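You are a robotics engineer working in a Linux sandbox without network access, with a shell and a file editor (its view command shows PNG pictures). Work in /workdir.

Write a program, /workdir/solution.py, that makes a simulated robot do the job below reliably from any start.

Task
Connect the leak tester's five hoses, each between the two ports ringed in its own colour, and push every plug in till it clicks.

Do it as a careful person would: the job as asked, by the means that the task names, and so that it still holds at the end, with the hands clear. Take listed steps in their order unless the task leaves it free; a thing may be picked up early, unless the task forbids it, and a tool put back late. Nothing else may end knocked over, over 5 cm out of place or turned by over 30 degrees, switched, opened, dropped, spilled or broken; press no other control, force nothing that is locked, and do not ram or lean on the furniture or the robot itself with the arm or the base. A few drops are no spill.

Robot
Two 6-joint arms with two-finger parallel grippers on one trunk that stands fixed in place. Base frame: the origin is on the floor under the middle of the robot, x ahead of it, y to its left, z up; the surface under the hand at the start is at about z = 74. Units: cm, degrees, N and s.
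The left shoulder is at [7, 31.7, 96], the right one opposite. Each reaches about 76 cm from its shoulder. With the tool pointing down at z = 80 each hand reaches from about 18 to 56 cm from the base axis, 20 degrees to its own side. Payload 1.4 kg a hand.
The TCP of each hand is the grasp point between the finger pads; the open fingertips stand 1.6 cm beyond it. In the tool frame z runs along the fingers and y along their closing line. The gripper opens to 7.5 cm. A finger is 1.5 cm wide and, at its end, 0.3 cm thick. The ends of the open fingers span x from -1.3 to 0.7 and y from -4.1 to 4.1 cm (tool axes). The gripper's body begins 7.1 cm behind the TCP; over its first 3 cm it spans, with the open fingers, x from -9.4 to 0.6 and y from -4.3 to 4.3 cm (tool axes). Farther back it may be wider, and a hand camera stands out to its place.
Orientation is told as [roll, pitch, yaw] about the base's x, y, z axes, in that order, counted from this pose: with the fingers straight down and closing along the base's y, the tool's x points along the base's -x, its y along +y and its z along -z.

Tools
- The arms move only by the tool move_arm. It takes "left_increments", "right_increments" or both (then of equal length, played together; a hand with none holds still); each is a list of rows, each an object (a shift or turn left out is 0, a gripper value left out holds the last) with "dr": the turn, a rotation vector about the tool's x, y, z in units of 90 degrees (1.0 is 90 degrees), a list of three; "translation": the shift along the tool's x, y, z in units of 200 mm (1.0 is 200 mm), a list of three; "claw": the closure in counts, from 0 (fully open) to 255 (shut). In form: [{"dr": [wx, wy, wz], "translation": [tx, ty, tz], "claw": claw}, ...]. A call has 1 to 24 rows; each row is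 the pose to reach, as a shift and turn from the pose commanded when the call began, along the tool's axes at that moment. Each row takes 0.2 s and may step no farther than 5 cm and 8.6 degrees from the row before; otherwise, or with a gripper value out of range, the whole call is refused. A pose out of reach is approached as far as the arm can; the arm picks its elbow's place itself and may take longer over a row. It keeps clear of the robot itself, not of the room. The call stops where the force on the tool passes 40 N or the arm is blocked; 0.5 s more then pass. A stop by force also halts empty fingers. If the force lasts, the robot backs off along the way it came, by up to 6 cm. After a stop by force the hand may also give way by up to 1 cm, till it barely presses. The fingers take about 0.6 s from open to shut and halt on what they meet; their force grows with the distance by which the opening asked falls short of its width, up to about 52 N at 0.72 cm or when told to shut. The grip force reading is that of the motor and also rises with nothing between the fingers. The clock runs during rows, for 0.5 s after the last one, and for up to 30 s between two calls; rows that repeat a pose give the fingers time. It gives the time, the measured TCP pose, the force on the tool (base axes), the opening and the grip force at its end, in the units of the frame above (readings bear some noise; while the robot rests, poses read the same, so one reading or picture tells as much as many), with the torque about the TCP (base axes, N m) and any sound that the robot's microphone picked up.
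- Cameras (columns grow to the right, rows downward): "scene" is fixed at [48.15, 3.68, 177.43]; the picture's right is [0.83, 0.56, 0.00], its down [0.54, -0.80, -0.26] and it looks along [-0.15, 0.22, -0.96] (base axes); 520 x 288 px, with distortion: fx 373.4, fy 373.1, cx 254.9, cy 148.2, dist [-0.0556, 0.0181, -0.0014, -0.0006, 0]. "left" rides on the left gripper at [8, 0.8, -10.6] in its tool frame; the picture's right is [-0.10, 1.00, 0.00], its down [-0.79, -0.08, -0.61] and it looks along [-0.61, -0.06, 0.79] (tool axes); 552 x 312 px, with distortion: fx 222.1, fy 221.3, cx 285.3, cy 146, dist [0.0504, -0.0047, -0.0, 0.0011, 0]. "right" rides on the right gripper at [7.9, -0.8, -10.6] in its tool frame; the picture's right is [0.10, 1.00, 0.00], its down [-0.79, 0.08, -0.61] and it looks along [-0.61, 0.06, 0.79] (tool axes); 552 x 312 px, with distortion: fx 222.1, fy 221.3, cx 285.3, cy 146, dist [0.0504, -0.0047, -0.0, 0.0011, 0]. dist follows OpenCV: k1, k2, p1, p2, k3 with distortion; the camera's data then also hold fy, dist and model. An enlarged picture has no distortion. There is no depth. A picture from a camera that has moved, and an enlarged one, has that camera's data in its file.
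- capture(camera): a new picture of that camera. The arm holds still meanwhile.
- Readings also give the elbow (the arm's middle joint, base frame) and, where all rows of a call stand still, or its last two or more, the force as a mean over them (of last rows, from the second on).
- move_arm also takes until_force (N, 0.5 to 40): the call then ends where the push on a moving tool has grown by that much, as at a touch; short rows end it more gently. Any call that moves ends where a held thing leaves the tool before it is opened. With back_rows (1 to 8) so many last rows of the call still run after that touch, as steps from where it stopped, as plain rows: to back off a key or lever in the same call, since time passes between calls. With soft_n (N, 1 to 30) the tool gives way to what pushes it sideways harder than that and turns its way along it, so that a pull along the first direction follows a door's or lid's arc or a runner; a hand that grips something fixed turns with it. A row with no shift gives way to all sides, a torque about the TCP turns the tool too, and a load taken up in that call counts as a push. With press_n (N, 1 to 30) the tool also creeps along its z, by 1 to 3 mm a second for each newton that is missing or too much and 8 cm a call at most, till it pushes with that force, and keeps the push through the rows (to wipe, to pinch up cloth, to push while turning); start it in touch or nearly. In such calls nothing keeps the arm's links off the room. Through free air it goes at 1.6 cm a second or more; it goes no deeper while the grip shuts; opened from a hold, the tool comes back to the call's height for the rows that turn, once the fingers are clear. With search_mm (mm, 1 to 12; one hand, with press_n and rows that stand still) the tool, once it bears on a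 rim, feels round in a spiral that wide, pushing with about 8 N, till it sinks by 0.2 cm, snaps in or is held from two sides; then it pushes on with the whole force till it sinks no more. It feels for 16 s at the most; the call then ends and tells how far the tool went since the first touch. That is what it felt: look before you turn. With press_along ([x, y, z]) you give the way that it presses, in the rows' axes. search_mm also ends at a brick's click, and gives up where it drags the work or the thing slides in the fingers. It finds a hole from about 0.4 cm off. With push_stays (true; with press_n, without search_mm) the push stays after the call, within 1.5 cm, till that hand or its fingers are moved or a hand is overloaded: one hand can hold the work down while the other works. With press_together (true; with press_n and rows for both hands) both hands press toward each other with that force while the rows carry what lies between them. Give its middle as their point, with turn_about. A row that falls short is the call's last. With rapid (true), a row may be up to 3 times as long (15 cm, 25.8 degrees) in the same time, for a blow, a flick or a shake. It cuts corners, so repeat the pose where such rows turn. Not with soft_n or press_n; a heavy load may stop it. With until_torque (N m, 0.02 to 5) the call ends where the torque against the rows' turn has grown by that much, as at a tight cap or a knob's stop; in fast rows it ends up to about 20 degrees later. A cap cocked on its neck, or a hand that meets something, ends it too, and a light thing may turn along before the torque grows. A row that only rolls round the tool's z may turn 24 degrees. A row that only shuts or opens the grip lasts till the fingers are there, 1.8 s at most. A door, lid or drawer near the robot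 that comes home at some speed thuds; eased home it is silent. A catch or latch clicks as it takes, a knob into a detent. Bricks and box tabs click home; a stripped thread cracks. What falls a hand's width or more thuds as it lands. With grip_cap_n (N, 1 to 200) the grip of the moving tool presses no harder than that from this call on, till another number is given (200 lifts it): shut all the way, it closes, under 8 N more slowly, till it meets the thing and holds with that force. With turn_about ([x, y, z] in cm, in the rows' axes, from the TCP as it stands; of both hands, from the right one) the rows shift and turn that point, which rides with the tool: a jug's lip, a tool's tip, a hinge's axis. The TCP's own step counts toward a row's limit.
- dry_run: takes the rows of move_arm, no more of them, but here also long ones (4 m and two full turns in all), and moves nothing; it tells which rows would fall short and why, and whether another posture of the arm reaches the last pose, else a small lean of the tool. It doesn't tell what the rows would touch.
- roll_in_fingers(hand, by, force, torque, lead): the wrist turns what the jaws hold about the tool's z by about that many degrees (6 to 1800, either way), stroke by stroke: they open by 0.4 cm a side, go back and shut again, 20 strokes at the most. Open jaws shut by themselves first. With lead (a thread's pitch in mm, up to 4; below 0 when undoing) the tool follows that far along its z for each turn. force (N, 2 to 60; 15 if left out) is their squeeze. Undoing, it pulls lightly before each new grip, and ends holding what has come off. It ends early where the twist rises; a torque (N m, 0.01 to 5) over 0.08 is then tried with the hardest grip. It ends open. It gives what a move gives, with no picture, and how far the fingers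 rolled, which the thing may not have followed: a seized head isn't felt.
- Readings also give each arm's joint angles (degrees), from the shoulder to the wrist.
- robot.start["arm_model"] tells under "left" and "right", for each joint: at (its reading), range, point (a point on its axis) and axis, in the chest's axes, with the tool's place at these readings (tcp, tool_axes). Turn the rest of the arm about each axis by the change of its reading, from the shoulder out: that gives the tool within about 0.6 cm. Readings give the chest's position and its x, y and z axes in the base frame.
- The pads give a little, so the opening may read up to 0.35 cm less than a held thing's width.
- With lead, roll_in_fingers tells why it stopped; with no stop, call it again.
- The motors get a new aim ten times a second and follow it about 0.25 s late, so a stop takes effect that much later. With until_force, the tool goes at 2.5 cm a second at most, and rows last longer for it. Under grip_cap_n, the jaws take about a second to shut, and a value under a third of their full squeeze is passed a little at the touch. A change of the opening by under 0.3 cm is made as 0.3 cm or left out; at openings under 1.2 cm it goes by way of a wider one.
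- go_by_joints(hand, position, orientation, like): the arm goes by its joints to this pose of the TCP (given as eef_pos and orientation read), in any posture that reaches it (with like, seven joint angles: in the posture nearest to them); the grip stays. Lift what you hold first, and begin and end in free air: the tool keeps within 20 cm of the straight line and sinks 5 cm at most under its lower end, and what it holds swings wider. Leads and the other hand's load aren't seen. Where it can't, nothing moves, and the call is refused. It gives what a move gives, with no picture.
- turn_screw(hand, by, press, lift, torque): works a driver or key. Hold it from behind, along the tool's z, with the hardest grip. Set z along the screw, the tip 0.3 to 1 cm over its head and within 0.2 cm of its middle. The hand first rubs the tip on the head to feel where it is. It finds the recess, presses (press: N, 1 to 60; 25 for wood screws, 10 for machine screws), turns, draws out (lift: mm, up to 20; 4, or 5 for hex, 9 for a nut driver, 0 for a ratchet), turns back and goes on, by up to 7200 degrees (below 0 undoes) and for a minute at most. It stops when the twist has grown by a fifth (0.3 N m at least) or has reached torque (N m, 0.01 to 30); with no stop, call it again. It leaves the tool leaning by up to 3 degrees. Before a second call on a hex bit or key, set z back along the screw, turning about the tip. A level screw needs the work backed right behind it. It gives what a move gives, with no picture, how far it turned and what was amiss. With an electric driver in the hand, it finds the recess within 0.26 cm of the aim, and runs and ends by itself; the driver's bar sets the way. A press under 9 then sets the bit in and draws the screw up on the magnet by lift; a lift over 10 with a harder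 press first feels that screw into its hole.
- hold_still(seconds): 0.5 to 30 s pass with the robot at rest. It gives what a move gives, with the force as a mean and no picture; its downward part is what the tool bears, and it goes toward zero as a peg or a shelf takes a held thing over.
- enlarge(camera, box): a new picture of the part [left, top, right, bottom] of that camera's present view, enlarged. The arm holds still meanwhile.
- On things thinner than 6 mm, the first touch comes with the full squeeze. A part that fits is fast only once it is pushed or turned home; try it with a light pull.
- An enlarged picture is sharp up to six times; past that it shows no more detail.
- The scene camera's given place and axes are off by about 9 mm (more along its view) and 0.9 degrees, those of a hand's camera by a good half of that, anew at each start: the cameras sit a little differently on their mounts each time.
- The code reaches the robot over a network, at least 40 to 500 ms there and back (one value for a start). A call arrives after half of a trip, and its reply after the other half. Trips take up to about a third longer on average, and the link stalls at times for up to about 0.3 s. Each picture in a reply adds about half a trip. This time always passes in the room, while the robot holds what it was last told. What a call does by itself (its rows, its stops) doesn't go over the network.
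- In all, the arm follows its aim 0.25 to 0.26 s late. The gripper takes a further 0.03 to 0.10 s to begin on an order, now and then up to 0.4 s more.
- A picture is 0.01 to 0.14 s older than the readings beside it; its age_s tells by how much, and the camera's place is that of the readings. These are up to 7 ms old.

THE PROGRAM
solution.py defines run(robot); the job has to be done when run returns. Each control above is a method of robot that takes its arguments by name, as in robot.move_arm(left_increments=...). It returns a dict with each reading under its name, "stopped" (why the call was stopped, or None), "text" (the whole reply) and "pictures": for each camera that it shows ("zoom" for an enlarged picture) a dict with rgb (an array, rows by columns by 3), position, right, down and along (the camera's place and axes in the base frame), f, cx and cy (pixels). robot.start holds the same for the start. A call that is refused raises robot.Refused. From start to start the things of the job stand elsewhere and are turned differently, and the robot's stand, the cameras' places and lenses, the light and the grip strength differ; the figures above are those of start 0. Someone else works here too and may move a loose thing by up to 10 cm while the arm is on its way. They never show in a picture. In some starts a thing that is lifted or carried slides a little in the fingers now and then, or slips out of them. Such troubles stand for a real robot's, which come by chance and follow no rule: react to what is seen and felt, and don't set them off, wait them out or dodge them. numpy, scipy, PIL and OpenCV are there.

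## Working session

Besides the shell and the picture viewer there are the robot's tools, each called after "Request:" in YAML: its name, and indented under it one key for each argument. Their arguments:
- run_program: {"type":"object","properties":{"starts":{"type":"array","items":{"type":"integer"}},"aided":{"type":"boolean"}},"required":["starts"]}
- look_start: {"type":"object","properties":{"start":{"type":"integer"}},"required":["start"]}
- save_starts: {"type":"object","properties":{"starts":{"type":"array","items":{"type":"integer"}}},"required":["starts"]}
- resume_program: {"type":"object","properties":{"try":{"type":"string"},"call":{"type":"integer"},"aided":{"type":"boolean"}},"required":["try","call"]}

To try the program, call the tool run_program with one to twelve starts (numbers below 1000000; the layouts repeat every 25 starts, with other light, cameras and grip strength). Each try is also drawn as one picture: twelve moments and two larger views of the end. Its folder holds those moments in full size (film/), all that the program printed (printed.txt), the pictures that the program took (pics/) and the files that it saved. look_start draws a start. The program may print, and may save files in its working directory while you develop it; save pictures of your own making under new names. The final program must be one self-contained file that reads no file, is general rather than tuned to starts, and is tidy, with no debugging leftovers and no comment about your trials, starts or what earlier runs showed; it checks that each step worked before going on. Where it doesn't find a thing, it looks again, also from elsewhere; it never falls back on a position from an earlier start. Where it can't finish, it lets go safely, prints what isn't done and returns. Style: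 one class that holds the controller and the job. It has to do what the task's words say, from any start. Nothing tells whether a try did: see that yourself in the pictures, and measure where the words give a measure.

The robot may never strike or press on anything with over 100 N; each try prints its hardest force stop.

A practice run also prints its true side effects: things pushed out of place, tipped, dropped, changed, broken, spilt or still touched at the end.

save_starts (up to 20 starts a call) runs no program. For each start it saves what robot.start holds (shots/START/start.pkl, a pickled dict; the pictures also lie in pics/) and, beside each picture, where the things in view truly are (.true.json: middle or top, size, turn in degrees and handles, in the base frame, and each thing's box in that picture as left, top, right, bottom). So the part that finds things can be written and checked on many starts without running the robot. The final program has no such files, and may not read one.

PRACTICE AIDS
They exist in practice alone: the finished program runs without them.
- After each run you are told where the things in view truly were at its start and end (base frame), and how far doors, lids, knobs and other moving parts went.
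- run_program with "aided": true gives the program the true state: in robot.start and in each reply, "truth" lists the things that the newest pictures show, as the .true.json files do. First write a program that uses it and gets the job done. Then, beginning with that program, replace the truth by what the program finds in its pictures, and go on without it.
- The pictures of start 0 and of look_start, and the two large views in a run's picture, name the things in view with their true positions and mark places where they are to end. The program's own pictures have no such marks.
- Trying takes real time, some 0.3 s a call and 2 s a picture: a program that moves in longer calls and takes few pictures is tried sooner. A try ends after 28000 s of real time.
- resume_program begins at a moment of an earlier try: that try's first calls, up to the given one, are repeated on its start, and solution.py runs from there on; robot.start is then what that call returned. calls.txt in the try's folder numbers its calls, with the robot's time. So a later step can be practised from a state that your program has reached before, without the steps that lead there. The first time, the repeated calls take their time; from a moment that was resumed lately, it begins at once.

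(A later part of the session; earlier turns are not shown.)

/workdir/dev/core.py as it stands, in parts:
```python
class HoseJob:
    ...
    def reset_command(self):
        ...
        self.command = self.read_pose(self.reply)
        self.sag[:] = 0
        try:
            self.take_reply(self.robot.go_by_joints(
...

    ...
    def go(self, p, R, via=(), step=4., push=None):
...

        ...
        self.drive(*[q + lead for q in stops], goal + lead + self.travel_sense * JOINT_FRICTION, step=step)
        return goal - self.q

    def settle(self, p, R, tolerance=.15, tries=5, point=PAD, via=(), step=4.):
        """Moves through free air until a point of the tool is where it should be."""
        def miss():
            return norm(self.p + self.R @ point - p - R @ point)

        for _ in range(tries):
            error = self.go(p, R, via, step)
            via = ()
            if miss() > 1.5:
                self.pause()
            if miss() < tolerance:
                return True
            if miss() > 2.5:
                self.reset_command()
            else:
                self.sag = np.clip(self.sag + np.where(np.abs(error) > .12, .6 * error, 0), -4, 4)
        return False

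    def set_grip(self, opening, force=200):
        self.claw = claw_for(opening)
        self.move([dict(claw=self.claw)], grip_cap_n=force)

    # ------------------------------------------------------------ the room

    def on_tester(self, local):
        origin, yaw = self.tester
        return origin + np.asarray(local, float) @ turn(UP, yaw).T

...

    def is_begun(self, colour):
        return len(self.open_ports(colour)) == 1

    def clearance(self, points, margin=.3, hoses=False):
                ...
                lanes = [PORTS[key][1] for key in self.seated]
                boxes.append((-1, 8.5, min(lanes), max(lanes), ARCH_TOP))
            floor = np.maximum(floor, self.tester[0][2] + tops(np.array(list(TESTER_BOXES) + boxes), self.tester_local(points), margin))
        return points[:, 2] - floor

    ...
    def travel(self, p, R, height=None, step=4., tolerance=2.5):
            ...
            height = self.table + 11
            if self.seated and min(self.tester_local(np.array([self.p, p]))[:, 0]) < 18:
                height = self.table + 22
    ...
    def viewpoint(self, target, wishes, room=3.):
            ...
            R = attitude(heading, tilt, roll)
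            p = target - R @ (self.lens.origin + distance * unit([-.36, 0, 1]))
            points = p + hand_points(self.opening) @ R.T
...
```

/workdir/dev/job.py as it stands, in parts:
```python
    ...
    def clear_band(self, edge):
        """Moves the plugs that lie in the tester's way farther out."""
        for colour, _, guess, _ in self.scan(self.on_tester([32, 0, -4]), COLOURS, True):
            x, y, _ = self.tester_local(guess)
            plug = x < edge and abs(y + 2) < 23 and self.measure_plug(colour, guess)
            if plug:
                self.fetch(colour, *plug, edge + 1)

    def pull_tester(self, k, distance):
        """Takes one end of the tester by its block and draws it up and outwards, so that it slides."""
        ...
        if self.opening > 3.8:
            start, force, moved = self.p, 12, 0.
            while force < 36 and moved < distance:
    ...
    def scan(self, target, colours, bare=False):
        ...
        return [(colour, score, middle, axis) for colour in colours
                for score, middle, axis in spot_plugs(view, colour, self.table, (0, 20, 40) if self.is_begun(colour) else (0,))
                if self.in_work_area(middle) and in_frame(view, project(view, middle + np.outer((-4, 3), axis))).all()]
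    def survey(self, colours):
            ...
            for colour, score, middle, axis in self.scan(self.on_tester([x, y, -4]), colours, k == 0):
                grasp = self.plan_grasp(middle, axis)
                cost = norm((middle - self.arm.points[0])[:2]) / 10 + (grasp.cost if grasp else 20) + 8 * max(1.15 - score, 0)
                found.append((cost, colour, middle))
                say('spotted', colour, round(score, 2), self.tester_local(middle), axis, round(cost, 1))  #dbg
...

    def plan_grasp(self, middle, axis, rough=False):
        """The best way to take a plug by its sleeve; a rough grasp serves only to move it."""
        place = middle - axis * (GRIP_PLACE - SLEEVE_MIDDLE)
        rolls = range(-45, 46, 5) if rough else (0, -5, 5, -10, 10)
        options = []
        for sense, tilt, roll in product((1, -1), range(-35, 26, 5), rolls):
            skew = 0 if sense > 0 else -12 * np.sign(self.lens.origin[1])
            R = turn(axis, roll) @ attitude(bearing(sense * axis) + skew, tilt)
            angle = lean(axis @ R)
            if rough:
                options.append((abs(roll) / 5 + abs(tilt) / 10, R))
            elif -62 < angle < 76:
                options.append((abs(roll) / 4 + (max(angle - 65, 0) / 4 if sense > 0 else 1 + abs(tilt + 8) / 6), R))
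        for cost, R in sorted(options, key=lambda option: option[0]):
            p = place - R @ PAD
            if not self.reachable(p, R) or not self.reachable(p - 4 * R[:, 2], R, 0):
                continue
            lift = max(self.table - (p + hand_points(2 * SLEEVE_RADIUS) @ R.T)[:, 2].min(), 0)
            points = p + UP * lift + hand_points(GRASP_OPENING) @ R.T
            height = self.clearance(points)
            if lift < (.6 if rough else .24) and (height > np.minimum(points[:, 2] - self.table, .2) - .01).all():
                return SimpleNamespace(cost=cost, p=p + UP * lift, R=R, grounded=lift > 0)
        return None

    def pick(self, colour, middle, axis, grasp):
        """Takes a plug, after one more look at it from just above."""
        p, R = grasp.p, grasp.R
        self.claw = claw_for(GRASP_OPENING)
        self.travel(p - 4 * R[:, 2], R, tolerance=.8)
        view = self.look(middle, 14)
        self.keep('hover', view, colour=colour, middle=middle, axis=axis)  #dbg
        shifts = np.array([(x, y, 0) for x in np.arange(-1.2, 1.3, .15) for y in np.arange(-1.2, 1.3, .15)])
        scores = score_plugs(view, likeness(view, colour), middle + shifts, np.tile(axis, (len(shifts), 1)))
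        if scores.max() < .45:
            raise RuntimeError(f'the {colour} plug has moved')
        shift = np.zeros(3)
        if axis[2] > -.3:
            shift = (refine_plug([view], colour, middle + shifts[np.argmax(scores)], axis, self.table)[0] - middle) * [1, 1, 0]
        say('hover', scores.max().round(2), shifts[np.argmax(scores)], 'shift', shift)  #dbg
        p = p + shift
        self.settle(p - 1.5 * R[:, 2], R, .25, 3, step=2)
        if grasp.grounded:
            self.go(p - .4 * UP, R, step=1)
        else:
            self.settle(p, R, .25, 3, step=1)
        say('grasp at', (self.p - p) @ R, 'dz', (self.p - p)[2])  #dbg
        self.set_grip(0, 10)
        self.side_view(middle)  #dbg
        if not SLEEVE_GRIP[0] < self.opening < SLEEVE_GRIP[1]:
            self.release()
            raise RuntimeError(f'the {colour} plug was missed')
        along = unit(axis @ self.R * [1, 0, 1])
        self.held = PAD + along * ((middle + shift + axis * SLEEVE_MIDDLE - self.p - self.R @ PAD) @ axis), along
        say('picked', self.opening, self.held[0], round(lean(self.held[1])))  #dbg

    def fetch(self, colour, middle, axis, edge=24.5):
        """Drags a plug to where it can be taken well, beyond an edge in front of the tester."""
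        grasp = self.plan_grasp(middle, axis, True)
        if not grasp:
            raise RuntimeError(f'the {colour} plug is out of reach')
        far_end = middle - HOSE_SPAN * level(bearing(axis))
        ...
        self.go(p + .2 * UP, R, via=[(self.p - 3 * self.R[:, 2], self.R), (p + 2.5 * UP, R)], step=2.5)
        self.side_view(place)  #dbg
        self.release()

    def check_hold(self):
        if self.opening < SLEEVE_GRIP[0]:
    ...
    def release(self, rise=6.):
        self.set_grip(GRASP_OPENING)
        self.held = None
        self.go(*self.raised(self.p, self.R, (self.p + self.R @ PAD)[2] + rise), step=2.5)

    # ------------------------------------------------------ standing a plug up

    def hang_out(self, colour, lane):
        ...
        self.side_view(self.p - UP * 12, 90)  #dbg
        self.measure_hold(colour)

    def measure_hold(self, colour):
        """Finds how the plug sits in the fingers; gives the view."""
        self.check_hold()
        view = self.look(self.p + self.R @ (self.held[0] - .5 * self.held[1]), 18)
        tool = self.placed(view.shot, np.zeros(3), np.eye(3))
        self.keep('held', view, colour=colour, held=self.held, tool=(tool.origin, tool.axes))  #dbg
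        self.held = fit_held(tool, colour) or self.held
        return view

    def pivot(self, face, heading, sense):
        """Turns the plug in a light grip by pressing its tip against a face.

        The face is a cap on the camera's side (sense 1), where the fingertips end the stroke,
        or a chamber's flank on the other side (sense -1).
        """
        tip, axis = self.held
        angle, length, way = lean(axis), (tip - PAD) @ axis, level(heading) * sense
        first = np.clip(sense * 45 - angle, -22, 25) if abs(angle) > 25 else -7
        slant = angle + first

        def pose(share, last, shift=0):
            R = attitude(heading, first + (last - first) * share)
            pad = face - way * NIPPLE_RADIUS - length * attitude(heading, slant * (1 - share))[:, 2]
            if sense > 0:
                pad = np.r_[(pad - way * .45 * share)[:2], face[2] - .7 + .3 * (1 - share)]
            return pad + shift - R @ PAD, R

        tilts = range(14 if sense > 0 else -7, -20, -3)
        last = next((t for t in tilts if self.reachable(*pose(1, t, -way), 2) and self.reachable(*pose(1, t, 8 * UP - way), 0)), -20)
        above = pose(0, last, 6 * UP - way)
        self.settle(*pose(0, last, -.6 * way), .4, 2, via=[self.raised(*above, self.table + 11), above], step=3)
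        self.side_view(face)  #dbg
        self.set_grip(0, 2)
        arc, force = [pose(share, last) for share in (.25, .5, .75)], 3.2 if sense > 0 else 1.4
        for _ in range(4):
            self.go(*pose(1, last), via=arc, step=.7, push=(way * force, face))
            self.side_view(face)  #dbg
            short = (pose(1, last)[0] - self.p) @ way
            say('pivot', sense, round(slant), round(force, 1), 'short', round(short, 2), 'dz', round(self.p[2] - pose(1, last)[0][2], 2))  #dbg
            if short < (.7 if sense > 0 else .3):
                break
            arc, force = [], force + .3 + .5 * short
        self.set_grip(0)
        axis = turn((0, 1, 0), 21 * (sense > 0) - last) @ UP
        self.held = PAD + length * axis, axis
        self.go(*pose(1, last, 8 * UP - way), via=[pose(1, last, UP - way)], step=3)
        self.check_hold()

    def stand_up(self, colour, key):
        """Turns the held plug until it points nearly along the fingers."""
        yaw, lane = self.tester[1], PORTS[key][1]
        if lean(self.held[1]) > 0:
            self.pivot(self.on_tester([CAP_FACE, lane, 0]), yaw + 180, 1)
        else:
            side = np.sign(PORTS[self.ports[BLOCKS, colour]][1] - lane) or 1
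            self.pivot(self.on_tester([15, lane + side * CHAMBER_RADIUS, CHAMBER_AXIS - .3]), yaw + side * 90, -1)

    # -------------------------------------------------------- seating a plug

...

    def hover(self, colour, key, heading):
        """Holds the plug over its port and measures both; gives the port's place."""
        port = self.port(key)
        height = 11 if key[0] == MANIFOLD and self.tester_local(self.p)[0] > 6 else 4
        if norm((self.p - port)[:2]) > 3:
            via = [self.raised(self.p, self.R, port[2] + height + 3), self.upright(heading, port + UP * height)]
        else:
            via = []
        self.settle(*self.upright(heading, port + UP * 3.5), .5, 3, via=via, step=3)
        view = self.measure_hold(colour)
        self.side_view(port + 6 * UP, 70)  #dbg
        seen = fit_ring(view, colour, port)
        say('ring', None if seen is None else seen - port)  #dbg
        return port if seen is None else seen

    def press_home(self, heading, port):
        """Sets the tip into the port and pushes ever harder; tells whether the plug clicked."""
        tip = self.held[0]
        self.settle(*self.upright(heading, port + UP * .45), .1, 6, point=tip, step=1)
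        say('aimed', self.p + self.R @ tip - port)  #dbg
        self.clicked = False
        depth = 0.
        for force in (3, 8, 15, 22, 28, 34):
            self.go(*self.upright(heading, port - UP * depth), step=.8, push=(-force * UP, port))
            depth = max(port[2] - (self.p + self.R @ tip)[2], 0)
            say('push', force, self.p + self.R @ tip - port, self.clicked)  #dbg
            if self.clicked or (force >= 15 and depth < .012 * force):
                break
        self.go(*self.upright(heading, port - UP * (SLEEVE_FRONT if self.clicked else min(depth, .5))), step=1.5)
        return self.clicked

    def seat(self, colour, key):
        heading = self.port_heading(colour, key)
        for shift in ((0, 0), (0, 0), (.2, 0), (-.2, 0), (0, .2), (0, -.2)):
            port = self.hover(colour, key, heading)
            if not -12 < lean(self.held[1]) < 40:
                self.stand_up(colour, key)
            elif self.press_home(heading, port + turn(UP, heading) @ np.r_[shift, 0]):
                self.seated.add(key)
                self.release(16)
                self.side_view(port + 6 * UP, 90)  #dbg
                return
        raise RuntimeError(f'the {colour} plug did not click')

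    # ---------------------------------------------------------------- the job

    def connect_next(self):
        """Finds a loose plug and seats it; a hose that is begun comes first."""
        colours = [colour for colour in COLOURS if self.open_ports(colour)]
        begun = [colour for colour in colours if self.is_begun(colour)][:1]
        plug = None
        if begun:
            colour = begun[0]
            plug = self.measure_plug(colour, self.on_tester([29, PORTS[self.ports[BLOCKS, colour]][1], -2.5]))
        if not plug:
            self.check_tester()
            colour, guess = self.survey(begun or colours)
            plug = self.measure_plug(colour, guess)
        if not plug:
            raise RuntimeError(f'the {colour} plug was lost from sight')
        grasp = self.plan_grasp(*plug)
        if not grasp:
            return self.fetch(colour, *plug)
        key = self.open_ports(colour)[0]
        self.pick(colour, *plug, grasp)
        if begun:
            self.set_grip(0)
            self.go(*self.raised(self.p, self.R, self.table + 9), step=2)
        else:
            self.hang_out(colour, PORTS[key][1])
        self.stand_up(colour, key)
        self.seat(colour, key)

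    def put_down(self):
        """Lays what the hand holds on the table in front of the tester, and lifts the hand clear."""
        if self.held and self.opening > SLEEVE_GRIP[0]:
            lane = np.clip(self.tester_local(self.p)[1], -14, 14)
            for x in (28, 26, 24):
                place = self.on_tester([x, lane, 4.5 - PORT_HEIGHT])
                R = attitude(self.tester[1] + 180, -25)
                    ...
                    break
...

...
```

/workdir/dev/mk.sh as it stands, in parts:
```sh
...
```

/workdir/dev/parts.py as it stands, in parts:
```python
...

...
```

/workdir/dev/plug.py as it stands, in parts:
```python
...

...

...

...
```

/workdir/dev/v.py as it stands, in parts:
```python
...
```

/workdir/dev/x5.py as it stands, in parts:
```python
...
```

View /workdir/start0/pics/000_scene.png

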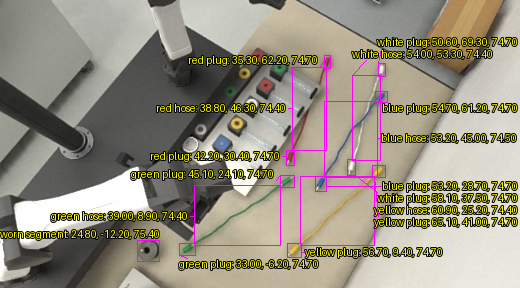

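```bash
cd /workdir/dev; cat > /workdir/tmp/sub.py <<'E'
def sub(f, old, new):
    p='/workdir/dev/'+f; s=open(p).read()
    assert s.count(old)==1, (f, s.count(old), old[:60])
    open(p,'w').write(s.replace(old,new))
def func(f, name, new):
    """replace a whole def (method or function) by new text"""
    import re
    p='/workdir/dev/'+f; L=open(p).read().split('\n')
    i=[k for k,l in enumerate(L) if re.match(r'(    )?def %s\('%name,l)]; assert len(i)==1,(name,i); i=i[0]
    ind=len(L[i])-len(L[i].lstrip()); j=i+1
    while j<len(L) and (not L[j].strip() or len(L[j])-len(L[j].lstrip())>ind): j+=1
    while not L[j-1].strip(): j-=1
    L[i:j]=new.strip('\n').split('\n'); open(p,'w').write('\n'.join(L))
E
cp -r /workdir/dev /workdir/dev_bak5
cat > /workdir/tmp/e1.py <<'E'
exec(open('/workdir/tmp/sub.py').read())
sub('parts.py', "    points += product((-9.4, -6, -3, .6), (-4.3, 0, 4.3), (-7.1, -10.1))",
"""    points += [(x, side * (opening / 2 + thick), -5.3) for x in (-9.4, -7.8) for thick in (0, 1.5, 3) for side in (-1, 1)]
    points += product((-9.4, -6, -3, .6), (-4.3, 0, 4.3), (-7.1, -10.1))""")
sub('parts.py', "PAD = np.array([-.3, 0, 1.])", "PAD = np.array([-.3, 0, 1.])\nSIGHT = unit([-.36, 0, 1])")
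sub('core.py', "distance * unit([-.36, 0, 1]))", "distance * SIGHT)")
func('core.py', 'settle', '''
    def settle(self, p, R, tolerance=.15, tries=5, point=PAD, via=(), step=4.):
        """Moves through free air until a point of the tool is where it should be; gives up if it is held back."""
        def miss():
            return self.p + self.R @ point - p - R @ point

        sag, before = self.sag, np.zeros(3)
        for _ in range(tries):
            error = self.go(p, R, via, step)
            via = ()
            if norm(miss()) > 1.5:
                self.pause()
            if norm(miss()) < tolerance:
                return True
            if norm(miss()) > 2.5:
                self.reset_command()
                sag = self.sag
            elif norm(miss()) > .4 and norm(miss() - before) < .15 * norm(before):
                say('held back', miss())  #dbg
                break
            else:
                self.sag = np.clip(self.sag + np.clip(np.where(np.abs(error) > .12, .6 * error, 0), -.8, .8), -2.5, 2.5)
            before = miss()
        if norm(miss()) > .4:
            self.sag = sag
        return False
''')
sub('core.py', "        self.sag[:] = 0\n", "        self.sag = np.zeros(6)\n")
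sub('core.py', "        return goal - self.q\n", "        say('  . err', self.robot.n, push is not None, *np.r_[goal - self.q, self.travel_sense, self.sag, self.q].round(2))  #dbg\n        return goal - self.q\n")
sub('core.py', """                boxes.append((-1, 8.5, min(lanes), max(lanes), ARCH_TOP))
""", """                boxes.append((-1, 8.5, min(lanes), max(lanes), ARCH_TOP))
                boxes += [(7.5, 26, self.lane(colour) - 2, self.lane(colour) + 2, ARCH_TOP) for colour in self.begun()]
""")
sub('core.py', """    def is_begun(self, colour):
        return len(self.open_ports(colour)) == 1
""", """    def begun(self):
        \"\"\"Colours of the hoses that have one end seated.\"\"\"
        return [colour for (row, colour), key in self.ports.items() if row == BLOCKS and key in self.seated
                and self.ports[MANIFOLD, colour] not in self.seated]

    def lane(self, colour):
        return PORTS[self.ports[BLOCKS, colour]][1]
""")
sub('core.py', "if self.seated and min(self.tester_local(np.array([self.p, p]))[:, 0]) < 18:", "if self.begun() or (self.seated and min(self.tester_local(np.array([self.p, p]))[:, 0]) < 18):")
sub('job.py', "if self.is_begun(colour) else (0,))", "if colour in self.begun() else (0,))")
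sub('job.py', "for colour, _, guess, _ in self.scan(", "for colour, _, guess, axis in self.scan(")
sub('job.py', "self.measure_plug(colour, guess)\n            if plug:\n                self.fetch", "self.measure_plug(colour, guess, axis)\n            if plug:\n                self.fetch")
sub('job.py', "found.append((cost, colour, middle))", "cost += 4 * sum(norm(middle - place) < 3 for place in self.tried)\n                found.append((cost, colour, middle, axis))")
sub('core.py', "        self.held = None\n\n    # ----", "        self.held = None\n        self.tried = []\n\n    # ----")
func('job.py', 'measure_plug', '''
    def side_pose(self, target, axis, side):
        """A pose that shows a plug broadside, from the left, the right or (side 0) between."""
        heading = self.outward(target) + 180
        options = []
        for swung, tilt, roll in product((0, 35, -35, 70, -70, 100, -100), range(-40, 11, 10), (0, 12, -12, 24, -24, 36, -36)):
            sight = attitude(heading + swung, tilt, roll) @ SIGHT
            aside = sight @ level(heading + 90)
            faults = (.38 - side * aside if side else abs(aside) - .15, abs(sight @ axis) - .55, sight[2] + .6)
            cost = abs(swung) / 12 + abs(roll) / 12 + abs(tilt - 10) / 10 + 60 * np.maximum(faults, 0).sum()
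            options += [(cost + distance * .7, (heading + swung, tilt, roll, distance)) for distance in (22, 26, 31, 37)]
        return self.viewpoint(target, [wish for _, wish in sorted(options)], 4)

    def measure_plug(self, colour, guess, axis):
        """Sleeve middle and tip direction of a plug near a guess, from views from its two sides."""
        views = []
        for side in (1, -1, 0):
            pose = self.side_pose(guess, axis, side)
            if not pose:
                continue
            if views and not self.begun():
                self.settle(*pose, 2.5, 2)
            else:
                self.travel(*pose)
            views.append(self.look(guess, 28))
            self.keep('close', views[-1], colour=colour, guess=guess)  #dbg
            plug = match_plug(views, colour, guess, self.table)
            if plug:
                say('measured', colour, self.tester_local(plug[0]), plug[1])  #dbg
                return plug
        return None
''')
func('job.py', 'plan_grasp', '''
    def plan_grasp(self, middle, axis, rough=False):
        """The best way to take a plug by its sleeve; a rough grasp serves only to move it.

        Where the hose rises on the camera's side, the hand is set askew to pass it.
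        """
        place = middle - axis * (GRIP_PLACE - SLEEVE_MIDDLE)
        rolls = range(-45, 46, 5) if rough else (0, -5, 5, -10, 10)
        options = []
        for sense, tilt, roll in product((1, -1), range(-35, 26, 5), rolls):
            skew = -24 * np.sign(self.lens.origin[1]) if sense < 0 and axis[2] < -.2 else 0
            R = turn(axis, roll) @ attitude(bearing(sense * axis) + skew, tilt)
            angle = lean(axis @ R)
            if rough:
                cost = abs(roll) / 5 + abs(tilt) / 10
            elif -66 < angle < 81:
                cost = abs(roll) / 4 + (max(angle - 65, 0) / 4 if sense > 0 else 1 + abs(tilt + 8) / 6)
            else:
                continue
            options.append(SimpleNamespace(cost=cost, R=R, opening=GRASP_OPENING + abs(skew) / 30))
        for grasp in sorted(options, key=lambda option: option.cost):
            p, R = place - grasp.R @ PAD, grasp.R
            if not self.reachable(p, R) or not self.reachable(p - 4 * R[:, 2], R, 0):
                continue
            grasp.lift = max(self.table - (p + hand_points(2 * SLEEVE_RADIUS) @ R.T)[:, 2].min(), 0)
            grasp.p = p + UP * grasp.lift
            points = grasp.p + hand_points(grasp.opening) @ R.T
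            if grasp.lift < (.6 if rough else .24) and (self.clearance(points, .5) > np.minimum(points[:, 2] - self.table, .4) - .01).all():
                return grasp
        return None
''')
func('job.py', 'pick', '''
    def pick(self, colour, middle, axis, grasp):
        """Takes a plug, after one more look at it from just above."""
        p, R = grasp.p, grasp.R
        self.tried.append(middle)
        self.claw = claw_for(grasp.opening)
        self.travel(p - 4 * R[:, 2], R, tolerance=.8)
        view = self.look(middle, 14)
        self.keep('hover', view, colour=colour, middle=middle, axis=axis)  #dbg
        shifts = np.array([(x, y, 0) for x in np.arange(-1.2, 1.3, .15) for y in np.arange(-1.2, 1.3, .15)])
        scores = score_plugs(view, likeness(view, colour), middle + shifts, np.tile(axis, (len(shifts), 1)))
        shift = shifts[np.argmax(scores)]
        say('hover', scores.max().round(2), shift, 'cost', grasp.cost, 'lift', grasp.lift)  #dbg
        if scores.max() < .6 or np.abs(shift).max() > 1.1:
            raise RuntimeError(f'the {colour} plug has moved')
        if axis[2] > -.3:
            shift = (refine_plug([view], colour, middle + shift, axis, self.table)[0] - middle) * [1, 1, 0]
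        else:
            shift = R[:, 1] * (shift @ R[:, 1])
        p = p + shift
        self.settle(p - 1.5 * R[:, 2], R, .25, 3, step=2)
        if grasp.lift > 0:
            self.go(p - .4 * UP, R, step=1)
        else:
            self.settle(p, R, .25, 3, step=1)
        say('grasp at', (self.p - p) @ R, 'dz', (self.p - p)[2], 'shift', shift)  #dbg
        if (self.p - p) @ R[:, 2] < -.5:
            raise RuntimeError(f'something keeps the hand off the {colour} plug')
        self.set_grip(0, 10)
        self.side_view(middle)  #dbg
        if not SLEEVE_GRIP[0] < self.opening < SLEEVE_GRIP[1]:
            raise RuntimeError(f'the {colour} plug was missed')
        along = unit(axis @ self.R * [1, 0, 1])
        self.held = PAD + along * ((middle + shift + axis * SLEEVE_MIDDLE - self.p - self.R @ PAD) @ axis), along
        say('picked', self.opening, self.held[0], round(lean(self.held[1])))  #dbg
''')
func('job.py', 'measure_hold', '''
    def measure_hold(self, colour):
        """Finds how the plug sits in the fingers; gives the view and whether the plug showed in it."""
        self.check_hold()
        view = self.look(self.p + self.R @ (self.held[0] - .5 * self.held[1]), 18)
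        tool = self.placed(view.shot, np.zeros(3), np.eye(3))
        self.keep('held', view, colour=colour, held=self.held, tool=(tool.origin, tool.axes))  #dbg
        held = fit_held(tool, colour, lean(self.held[1]))
        self.held = held or self.held
        return view, held is not None

    def assume_lean(self, angle):
        tip, axis = self.held
        turned = turn((0, 1, 0), angle) @ UP
        self.held = PAD + np.clip((tip - PAD) @ axis, 2, 3.4) * turned, turned
''')
sub('plug.py', "return (tip, axis) if share > .55 else None", "return (tip, axis) if share > .55 and merit - share > .68 else None")
func('job.py', 'pivot', '''
    def pivot(self, face, heading, sense):
        """Turns the plug in a light grip: its tip rests on a face while the hand swings up to it, then tilts.

        The face is a cap on the camera's side (sense 1), where the fingertips end the stroke,
        or a chamber's flank on the other side (sense -1).
        """
        tip, axis = self.held
        angle, length, way = lean(axis), (tip - PAD) @ axis, level(heading) * sense
        end, force, tilts = (21, 2.5, range(8, -20, -3)) if sense > 0 else (-4, 1.4, (-17,))
        if sense > 0:
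            face = face + UP * max(-.75 - length * cos(radians(end)), -3.15)

        def pose(slant, tilt, shift=0):
            R = attitude(heading, tilt)
            pad = face - way * NIPPLE_RADIUS + length * (UP * cos(radians(slant)) - way * sin(radians(slant)))
            return pad + shift - R @ PAD, R

        last = next((tilt for tilt in tilts if self.reachable(*pose(end, tilt, -way), 2)), tilts[-1])
        first = sense * min(sense * np.clip(sense * 38 - angle, -28, 25), sense * last)
        start = sense * (angle + first)
        above = pose(start, first, 6 * UP - way)
        self.settle(*pose(start, first, -.9 * way), .4, 2, via=[self.raised(self.p, self.R, face[2] + 8), self.raised(*above, self.table + 11), above], step=3)
        self.side_view(face)  #dbg
        self.set_grip(0, 2)
        for tilt, via in ((first, [pose((start + end) / 2, first)]), (last, [])):
            for _ in range(4):
                self.go(*pose(end, tilt), via=via, step=.8, push=(way * force, face))
                short = (pose(end, tilt)[0] - self.p) @ way
                say('pivot', sense, round(start), round(tilt), round(force, 1), 'short', round(short, 2), 'dz', round(self.p[2] - pose(end, tilt)[0][2], 2))  #dbg
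                if short < .4:
                    break
                via, force = [], force + .7
            self.side_view(face)  #dbg
        self.set_grip(0)
        self.assume_lean(sense * end - last)
        self.go(*self.raised(*pose(end, last, -way), face[2] + 10), via=[pose(end, last, .5 * UP - way)], step=3)
        self.check_hold()
''')
func('job.py', 'stand_up', '''
    def stand_up(self, colour, key):
        """Turns the held plug until it points nearly along the fingers."""
        yaw, lane = self.tester[1], PORTS[key][1]
        if lean(self.held[1]) > 15:
            self.pivot(self.on_tester([CAP_FACE, lane, 0]), yaw + 180, 1)
        else:
            side = np.sign(self.lane(colour) - lane) or (1 if lane < 0 else -1)
            self.pivot(self.on_tester([15, lane + side * CHAMBER_RADIUS, CHAMBER_AXIS - .3]), yaw + side * 90, -1)
''')
func('job.py', 'hover', '''
    def hover(self, colour, key, heading):
        """Holds the plug over its port and measures both; gives the port's place, or None if the plug doesn't show."""
        port = self.port(key)
        height = 11 if key[0] == MANIFOLD and self.tester_local(self.p)[0] > 6 else 5
        if norm((self.p - port)[:2]) > 3:
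            via = [self.raised(self.p, self.R, port[2] + height + 3), self.upright(heading, port + UP * height)]
        else:
            via = []
        self.settle(*self.upright(heading, port + UP * 4.5), .5, 3, via=via, step=3)
        view, shown = self.measure_hold(colour)
        self.side_view(port + 6 * UP, 70)  #dbg
        if not shown:
            return None
        seen = fit_ring(view, colour, port)
        say('ring', None if seen is None else seen - port)  #dbg
        return port if seen is None else seen
''')
func('job.py', 'press_home', '''
    def press_home(self, heading, port):
        """Sets the tip into the port and pushes ever harder; tells whether the plug clicked.

        The tip comes in along the camera's line of sight, as its distance from the camera is known least well.
        """
        tip = self.held[0]
        sight = self.upright(heading, port)[1] @ (tip - self.lens.origin)
        sight /= -sight[2]
        self.clicked = False
        self.settle(*self.upright(heading, port - .6 * sight), .1, 5, point=tip, step=1)
        say('aimed', self.p + self.R @ tip - port + .6 * sight)  #dbg
        for depth in (.3, .8):
            self.go(*self.upright(heading, port + depth * sight), step=.6)
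            touch = self.p + self.R @ tip
            say('touch', depth, touch - port)  #dbg
            if touch[2] > port[2] - depth + .12:
                break
        sunk = 0.
        try:
            for force in (7, 14, 21, 27, 33):
                self.go(*self.upright(heading, touch - UP * sunk), step=.8, push=(-force * UP, port))
                moved = self.p + self.R @ tip - touch
                sunk = max(-moved[2], 0)
                say('push', force, moved, self.clicked, self.reply[self.side + '_ft_force'])  #dbg
                if self.clicked or norm(moved[:2]) > .7 or (force > 7 and sunk < .02 * force):
                    break
        except RuntimeError:
            return self.clicked
        self.go(*self.upright(heading, touch - UP * sunk * .7), step=1.5)
        return self.clicked
''')
func('job.py', 'seat', '''
    def seat(self, colour, key):
        """Pushes the held plug into its port, aiming a little differently after each miss."""
        heading = self.port_heading(colour, key)
        shifts = [(0, 0), (0, 0), (.2, 0), (-.2, 0), (0, .2), (0, -.2)]
        turns = 3
        while shifts and turns >= 0:
            port = self.hover(colour, key, heading)
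            if port is None:
                self.assume_lean(-25)
            if not 1 < lean(self.held[1]) < 40:
                turns -= 1
                if turns >= 0:
                    self.stand_up(colour, key)
            elif self.press_home(heading, port + turn(UP, heading) @ np.r_[shifts.pop(0), 0]):
                self.seated.add(key)
                self.release(16)
                self.side_view(port + 6 * UP, 90)  #dbg
                return
        raise RuntimeError(f'the {colour} plug did not click')
''')
func('job.py', 'connect_next', '''
    def connect_next(self):
        """Finds a loose plug and seats it; a hose that is begun comes first."""
        begun = self.begun()[:1]
        plug = None
        if begun:
            colour = begun[0]
            plug = self.measure_plug(colour, self.on_tester([30, self.lane(colour), -2.7]), unit(level(self.tester[1]) - .8 * UP))
        if not plug:
            self.check_tester()
            colour, guess, axis = self.survey(begun or [colour for colour in COLOURS if self.open_ports(colour)])
            plug = self.measure_plug(colour, guess, axis)
            if not plug:
                self.tried.append(guess)
                raise RuntimeError(f'the {colour} plug was lost from sight')
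        grasp = self.plan_grasp(*plug)
        if not grasp:
            return self.fetch(colour, *plug)
        key = self.open_ports(colour)[0]
        self.pick(colour, *plug, grasp)
        if begun:
            self.set_grip(0)
            self.go(*self.raised(self.p, self.R, self.table + 9), step=2)
        else:
            self.hang_out(colour, self.lane(colour))
        self.stand_up(colour, key)
        self.seat(colour, key)
''')
sub('job.py', "start, force, moved = self.p, 12, 0.", "start, force, moved = self.p, 18, 0.")
sub('job.py', "        for _ in range(3):\n            try:", "        for _ in range(TROUBLES):\n            try:")
sub('plug.py', """    depth = cv2.distanceTransform(np.uint8(sure > .5), cv2.DIST_L2, cv2.DIST_MASK_PRECISE) - .5
    pixels = np.stack(np.meshgrid(np.arange(sure.shape[1]), np.arange(sure.shape[0])), -1)
    away = (on_plane(view, pixels, height) - view.origin) @ view.axes[:, 2]
""", """    pixels = np.stack(np.meshgrid(np.arange(sure.shape[1]), np.arange(sure.shape[0])), -1)
    away = (on_plane(view, pixels, height) - view.origin) @ view.axes[:, 2]
    holes, count = ndimage.label(sure <= .5)
    small = np.bincount(holes.ravel()) < .45 * (view.f / np.median(away)) ** 2
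    depth = cv2.distanceTransform(np.uint8((sure > .5) | small[holes]), cv2.DIST_L2, cv2.DIST_MASK_PRECISE) - .5
""")
sub('plug.py', "merit = scores[k] - .02 * norm(middle - guess)\n            if scores[k] > .7 and", "merit = scores[k] - .02 * norm(middle - guess) - .15 * (middle[2] > table + 3.5)\n            if scores[k] > .8 and")
sub('x5.py', "LIMIT = 4", "LIMIT, TROUBLES = 6, 4")
E
python3 /workdir/tmp/e1.py && sh mk.sh x5.py; grep -n "is_begun" *.py; cd /workdir; python3 dev/v.py '029_start16' close,survey 160-185 3 .7
```

```text
(no output)
```

View /workdir/tmp/a.png

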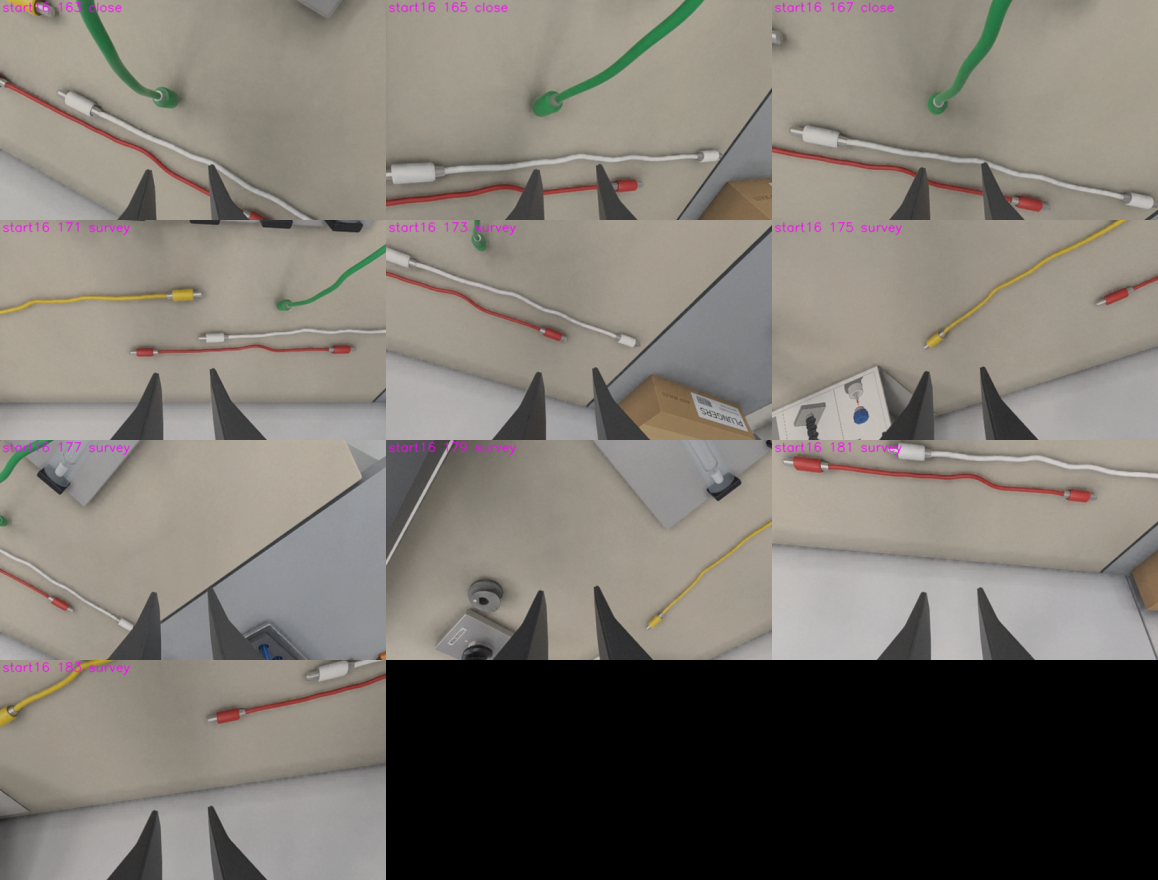

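```bash
cd /workdir; cat > tmp/e2.py <<'E'
exec(open('/workdir/tmp/sub.py').read())
sub('plug.py', """    holes, count = ndimage.label(sure <= .5)
    small = np.bincount(holes.ravel()) < .45 * (view.f / np.median(away)) ** 2
    depth = cv2.distanceTransform(np.uint8((sure > .5) | small[holes]), cv2.DIST_L2, cv2.DIST_MASK_PRECISE) - .5
""", """    depth = cv2.distanceTransform(np.uint8(closed(view, sure, np.median(away)) > .5), cv2.DIST_L2, cv2.DIST_MASK_PRECISE) - .5
""")
sub('plug.py', "def spot_sleeves(", '''def closed(view, sure, distance):
    """Fills the gap that the metal ferrule leaves between a sleeve and its hose."""
    size = 2 * int(.2 * view.f / distance + .5) + 1
    return cv2.morphologyEx(sure, cv2.MORPH_CLOSE, cv2.getStructuringElement(cv2.MORPH_ELLIPSE, (size, size)))


def spot_sleeves(''')
sub('plug.py', """    frames = outline_axes(view, middles, axes)

    def shown""", """    frames = outline_axes(view, middles, axes)
    sure = closed(view, sure, norm(middles[0] - view.origin))

    def shown""")
E
python3 tmp/e2.py; cat > tmp/t13.py <<'E'
exec(open('/workdir/dev/load.py').read())
say=print
for run in sorted(glob.glob('/workdir/runs/029*')):
    D=load(run.split('/')[-1]); groups=[]
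    for v in D:
        if v.tag=='close':
            if groups and np.allclose(groups[-1][-1].guess,v.guess) and v.n-groups[-1][-1].n<6: groups[-1].append(v)
            else: groups.append([v])
    for g in groups:
        r=match_plug(g,g[0].colour,g[0].guess,g[0].table)
        tr=[t for v in g for t in v.truth if t['name'].startswith(g[0].colour+' plug')]
        o,yaw=g[0].tester
        best=min(((norm(np.array(t.get('middle',t.get('top')))-r[0]),t) for t in tr),key=lambda a:a[0]) if r and tr else None
        print(g[0].run,g[0].n,g[0].colour,len(g),r and ((r[0]-o)@turn(UP,yaw)).round(1),r and r[1].round(2),best and round(best[0],2))
D=[v for v in load('029_start16') if v.n==171]
print(spot_plugs(D[0],'green',D[0].table,(0,20,40,60)))
E
python3 tmp/t13.py
```

```text
Traceback (most recent call last):
  File "/workdir/tmp/t13.py", line 13, in <module>
    best=min(((norm(np.array(t.get('middle',t.get('top')))-r[0]),t) for t in tr),key=lambda a:a[0]) if r and tr else None
         ~~~^^^^^^^^^^^^^^^^^^^^^^^^^^^^^^^^^^^^^^^^^^^^^^^^^^^^^^^^^^^^^^^^^^^^^^^^^^^^^^^^^^^^^^^
  File "/workdir/tmp/t13.py", line 13, in <genexpr>
    best=min(((norm(np.array(t.get('middle',t.get('top')))-r[0]),t) for t in tr),key=lambda a:a[0]) if r and tr else None
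                    ~~~~~~~~~~~~~~~~~~~~~~~~~~~~~~~~~~~~~~^~~~~
TypeError: unsupported operand type(s) for -: 'NoneType' and 'float'
```

```bash
cd /workdir; python3 - <<'E'
exec(open('/workdir/dev/load.py').read())
D=load('029_start16'); print([t for t in D[3].truth if 'plug' in t['name']][:2])
E
cat tmp/t12.py | head -30
```

```text
[{'name': 'blue plug', 'centre': [48.0, 67.5, 74.7], 'size': [1.4, 1.4, 4.6], 'yaw': -1.0, 'tilt': 90, 'foot_top_z': [74.0, 75.4]}, {'name': 'blue plug', 'centre': [47.1, 34.9, 74.7], 'size': [1.4, 1.4, 4.6], 'yaw': 178.0, 'tilt': 90, 'foot_top_z': [74.0, 75.4]}]
exec(open('/workdir/dev/load.py').read())
got=[]
say=lambda *a:got.append(a)
D=[v for v in load('028*','029*') if v.tag=='held']
last=None;out=[]
for v in D:
    t=SimpleNamespace(rgb=v.rgb,f=v.f,centre=v.centre,origin=v.tool[0],axes=v.tool[1])
    T=[x for x in v.truth if x['name']==v.colour+' plug'];T=min(T,key=lambda x:norm(x['centre']-v.p))
    key=(v.run,v.colour,len(v.seated),T['tilt']//4)
    if key==last or norm(T['centre']-v.p)>5: continue
    last=key
    r=fit_held(t,v.colour,lean(v.held[1]))
    g=got[-1];tip=g[7];a=turn((1,0,0),g[9][1])@turn((0,1,0),g[9][0])@UP
    out.append((round(g[9][0]),v.run[2:].replace('_start',':')+':%d'%v.n,g[3],g[5],round(cross(tip-PAD,a)[1],2),0,'dtilt',round(degrees(acos(-(v.R@a)[2]))-T['tilt'],1),'dz',round((v.p+v.R@tip)[2]-v.table-(T['centre'][2]-2.3*cos(radians(T['tilt']))-74),2)))
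for o in sorted(out): print(*o)
```

```bash
cd /workdir; sed -i "s/t.get('middle',t.get('top'))/t['centre']/" tmp/t13.py; python3 tmp/t13.py
```

```text
029_start11 37 green 2 [26.6 -4.8 -4. ] [ 0.28  0.96 -0.  ] 1.75
029_start11 55 green 2 [26.5 -4.8 -4. ] [ 0.29  0.96 -0.  ] 1.79
029_start11 73 green 2 [26.6 -4.8 -4. ] [ 0.28  0.96 -0.  ] 1.69
029_start14 35 green 2 [ 24.2 -12.   -3.9] [-0.04  1.   -0.  ] 0.97
029_start14 114 green 3 [28.8 14.1 -2.4] [ 0.6   0.23 -0.76] 1.41
029_start14 131 green 3 None None None
029_start14 139 green 3 None None None
029_start14 151 green 3 None None None
029_start14 161 green 3 None None None
029_start14 174 green 3 None None None
029_start16 37 blue 2 [25.2 -1.1 -4. ] [-0.02 -1.    0.  ] 0.94
029_start16 72 blue 2 [ 29.8 -16.7  -2.8] [ 0.76 -0.17 -0.63] 0.93
029_start16 87 blue 2 [ 31.7 -17.3  -3.1] [ 0.85 -0.24 -0.46] 1.01
029_start16 129 green 2 [26.4 -8.5 -4. ] [ 0.04  1.   -0.  ] 0.76
029_start16 163 green 3 [29.8 12.  -2.3] [ 0.55  0.12 -0.83] 1.24
029_start16 187 green 3 None None None
029_start2 37 blue 2 [24.8 -6.2 -4. ] [-0.08 -1.   -0.  ] 1.22
029_start2 76 blue 2 [ 30.7 -13.2  -2.8] [ 0.78  0.07 -0.62] 1.67
029_start2 115 blue 2 [25.4 -8.2 -2.3] [ 0.18  0.48 -0.86] 1.53
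029_start2 129 blue 3 None None None
029_start2 139 blue 2 [23.7 -8.1 -3.4] [-0.36  0.86 -0.35] 1.2
029_start20 41 blue 2 [24.1  2.1 -4. ] [ 0.03 -1.   -0.  ] 1.81
029_start20 154 green 2 [28.2 -9.1 -4. ] [0.12 0.99 0.  ] 1.27
029_start20 291 green 2 None None None
029_start24 27 green 2 [ 26.7 -12.9  -4. ] [ 0.21  0.98 -0.  ] 1.5
029_start24 43 blue 2 [26.8 -1.1 -4. ] [ 0.15 -0.99  0.  ] 1.09
029_start24 99 blue 2 [27.6  0.5 -4. ] [ 0.36 -0.93 -0.  ] 1.06
029_start24 147 blue 2 [ 31.9 -15.9  -3. ] [ 0.83 -0.21 -0.52] 1.38
029_start24 221 blue 3 None None None
029_start24 246 blue 3 None None None
029_start3 37 blue 2 [25.1  2.1 -4. ] [ 0.02 -1.    0.  ] 1.0
029_start3 55 blue 2 [25.4  2.  -4. ] [-0.02 -1.    0.  ] 1.0
029_start3 197 blue 2 [ 26.8 -15.7  -4. ] [ 0.24 -0.97 -0.  ] 0.82
029_start9 37 green 2 [28.7 -9.2 -4. ] [0.08 1.   0.  ] 0.49
029_start9 76 green 3 [30.9 15.6 -2.9] [ 0.82  0.18 -0.54] 0.4
029_start9 93 green 3 [33.1 15.8 -3.8] [ 0.99 -0.08 -0.08] 1.06
029_start9 195 green 3 None None None
029_start9 205 green 2 [26.7  1.6 -3.3] [ 0.8  -0.48 -0.36] 0.49
029_start9 241 red 2 [24.  12.5 -3.9] [-0.3   0.96  0.  ] 0.69
[(np.float32(1.2196022), array([51.33, 47.84, 76.25]), array([ 0.43,  0.25, -0.87]))]
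```

```bash
cd /workdir; cat > tmp/t14.py <<'E'
exec(open('/workdir/dev/load.py').read())
ims=[]
for run,n in (('029_start16',187),('029_start9',195),('029_start24',221),('029_start14',131),('029_start2',129)):
    for v in [v for v in load(run) if v.tag=='close' and n<=v.n<=n+5][:3]:
        im=np.uint8(255*(v.rgb/255)**.8);cv2.putText(im,'%s %d %s'%(v.run[4:],v.n,v.colour),(3,16),0,.6,(255,0,255),1,cv2.LINE_AA)
        for p in spot_sleeves(v,likeness(v,v.colour),v.guess[2]): cv2.circle(im,tuple(int(x) for x in p),4,(255,0,255),-1)
        ims.append(im)
sheet(ims,3,s=.6)
E
python3 tmp/t14.py
```

```text
(no output)
```

View /workdir/tmp/a.png

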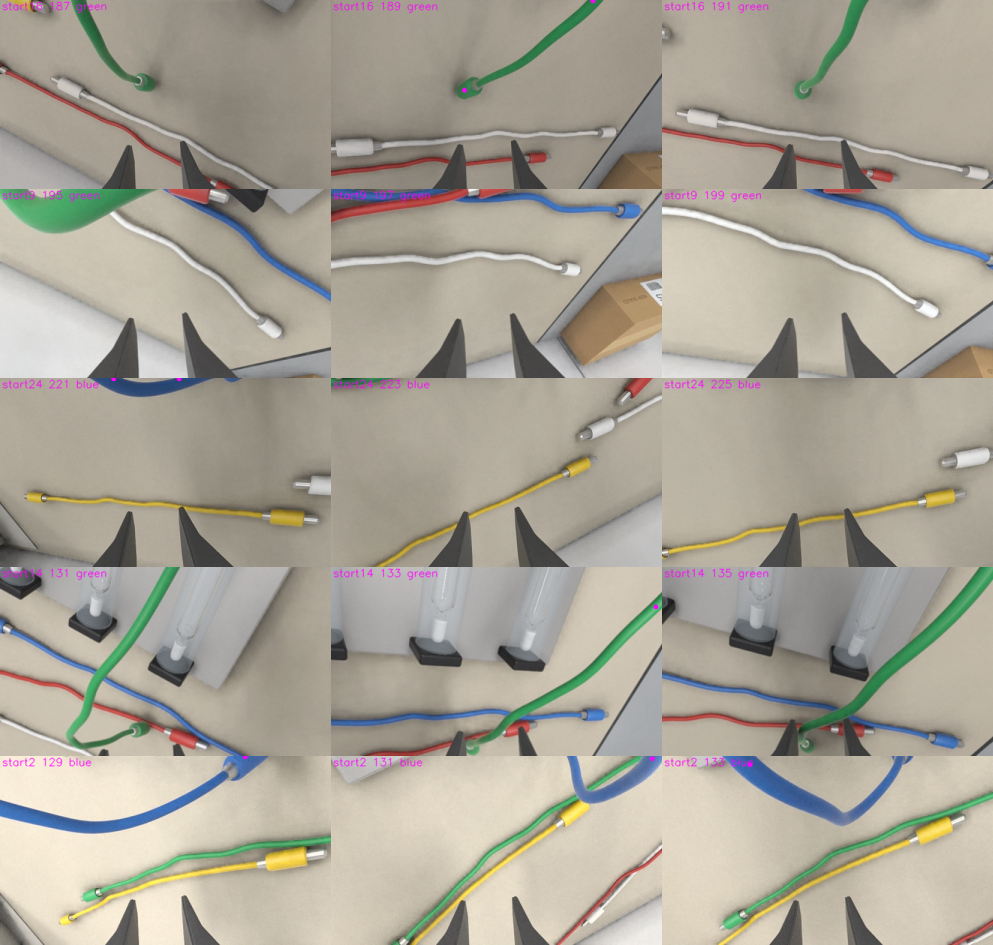

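```bash
cd /workdir; cat > tmp/e3.py <<'E'
exec(open('/workdir/tmp/sub.py').read())
sub('plug.py', "    labels, count = ndimage.label(radius > .64 * SLEEVE_RADIUS)\n", """    peak = ndimage.maximum_filter(radius, int(2.6 * view.f / np.median(away)) + 1)
    labels, _ = ndimage.label(radius > np.maximum(.64 * SLEEVE_RADIUS, .75 * peak))
""")
sub('core.py', "        self.tried = []\n", "        self.tried = []\n        self.expected = None\n")
func('job.py', 'connect_next', '''
    def next_plug(self):
        """Colour, sleeve middle and tip direction of the plug to take next; a hose that is begun comes first."""
        expected, self.expected = self.expected, None
        plug = expected and self.measure_plug(*expected)
        if not plug:
            self.check_tester()
            expected = self.survey(self.begun() or [colour for colour in COLOURS if self.open_ports(colour)])
            plug = self.measure_plug(*expected)
        if not plug:
            self.tried.append(expected[1])
            raise RuntimeError(f'the {expected[0]} plug was lost from sight')
        return expected[0], *plug

    def connect_next(self):
        """Takes the next plug and seats it, or first moves it to where it can be taken."""
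        colour, middle, axis = self.next_plug()
        grasp = self.plan_grasp(middle, axis)
        if not grasp:
            return self.fetch(colour, middle, axis)
        key = self.open_ports(colour)[0]
        self.pick(colour, middle, axis, grasp)
        if key[0] == BLOCKS:
            self.hang_out(colour, self.lane(colour))
        else:
            self.set_grip(0)
            self.go(*self.raised(self.p, self.R, self.table + 9), step=2)
        self.stand_up(colour, key)
        self.seat(colour, key)
        if key[0] == BLOCKS:
            self.expected = colour, self.on_tester([30, self.lane(colour), -2.7]), unit(level(self.tester[1]) - .8 * UP)
''')
sub('job.py', "        self.tried.append(middle)\n", "        self.tried.append(middle)\n        if self.begun():\n            self.expected = colour, middle, axis\n")
sub('job.py', "        self.side_view(place)  #dbg\n        self.release()\n", "        self.side_view(place)  #dbg\n        self.release()\n        self.expected = colour, place, way\n")
sub('job.py', "                self.seated.add(key)\n", "                self.seated.add(key)\n                self.expected = None\n")
sub('job.py', "                self.fetch(colour, *plug, edge + 1)\n", "                self.fetch(colour, *plug, edge + 1)\n        self.expected = None\n")
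func('job.py', 'put_down', '''
    def put_down(self):
        """Lays what the hand holds on the table in front of the tester, and lifts the hand clear."""
        if self.held and self.opening > SLEEVE_GRIP[0]:
            begun = self.begun()
            lane = self.lane(begun[0]) if begun else 13 * np.sign(self.tester_local(self.arm.points[0])[1])
            for x, tilt in product((30, 28, 26), (-15, -30)):
                place = self.on_tester([x, lane, 3.6 - PORT_HEIGHT])
                R = attitude(self.tester[1] + 180, tilt)
                if self.reachable(place - R @ PAD, R):
                    break
            if not begun:
                self.travel(*self.raised(self.on_tester([x, -lane, 0]), R, self.table + 24), self.table + 24)
            self.travel(place - R @ PAD, R, self.table + (14 if begun else 4))
            self.expected = begun and (begun[0], place - 1.5 * UP, unit(level(self.tester[1]) - UP))
        self.release()
''')
E
python3 tmp/e3.py; python3 tmp/t13.py | grep -c None; python3 tmp/t13.py | grep -E "16 187|14 1"; cat tmp/t4.py | head -20; ls tmp/*.py; sh dev/mk.sh x5.py
```

```text
11
029_start14 114 green 3 [28.8 14.1 -2.4] [ 0.6   0.23 -0.76] 1.41
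029_start14 131 green 3 None None None
029_start14 139 green 3 None None None
029_start14 151 green 3 None None None
029_start14 161 green 3 None None None
029_start14 174 green 3 None None None
029_start16 187 green 3 None None None
exec(open('/workdir/dev/load.py').read())
got=[]
say=lambda *a:got.append(a)
D=[v for v in load(sys.argv[1]) if v.tag=='held']
pick=set(sys.argv[2:]);ims=[];last=None
for v in D:
    name='%s:%d'%(v.run.split('start')[1],v.n)
    if pick and name not in pick: continue
    t=SimpleNamespace(rgb=v.rgb,f=v.f,centre=v.centre,origin=v.tool[0],axes=v.tool[1])
    T=[x for x in v.truth if x['name']==v.colour+' plug'];T=min(T,key=lambda x:norm(x['centre']-v.p)) if T else None
    key=(v.run,v.colour,len(v.seated),T and T['tilt']//5)
    if not pick and key==last: continue
    last=key
    r=fit_held(t,v.colour,lean(v.held[1]))
    g=got[-1];tip=g[7];a=turn((1,0,0),g[9][1])@turn((0,1,0),g[9][0])@UP
    print(name,g[1],g[3],g[5],g[7],g[9],*(('| dtilt',round(degrees(acos(-(v.R@a)[2]))-T['tilt'],1),'dz',round((v.p+v.R@tip)[2]-v.table-(T['centre'][2]-2.3*cos(radians(T['tilt']))-74),2)) if T else ()))
    c=np.int32(project(t,tip-2.3*a));x0=np.clip(c[0]-50,0,452);y0=np.clip(c[1]-90,0,132)
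    im=255*(np.clip(cv2.resize(v.rgb[y0:y0+180,x0:x0+100],None,fx=2.4,fy=2.4,interpolation=cv2.INTER_CUBIC),0,255)/255)**.65
    for p in held_edges(t,tip[None],a[None])[0][0]: cv2.circle(im,tuple(np.int32(((p-[x0,y0]+.5)*2.4-.5)*16)),16,(255,0,255),-1,cv2.LINE_AA,4)
    for s in (-1,1): cv2.polylines(im,[np.int32(((project(t,np.array([[.45,s*v.opening/2,-1],[.45,s*v.opening/2,1.6],[.45,s*(v.opening/2+.3),1.6]]))-[x0,y0]+.5)*2.4-.5)*16)],False,(0,255,255),1,cv2.LINE_AA,4)
tmp/e1.py
tmp/e2.py
tmp/e3.py
tmp/lay.py
tmp/mont.py
tmp/near.py
tmp/sub.py
tmp/t1.py
tmp/t10.py
tmp/t11.py
tmp/t12.py
tmp/t13.py
tmp/t14.py
tmp/t2.py
tmp/t3.py
tmp/t4.py
tmp/t5.py
tmp/t6.py
tmp/t7.py
tmp/t8.py
tmp/t9.py
tmp/tr.py
tmp/tr2.py
```

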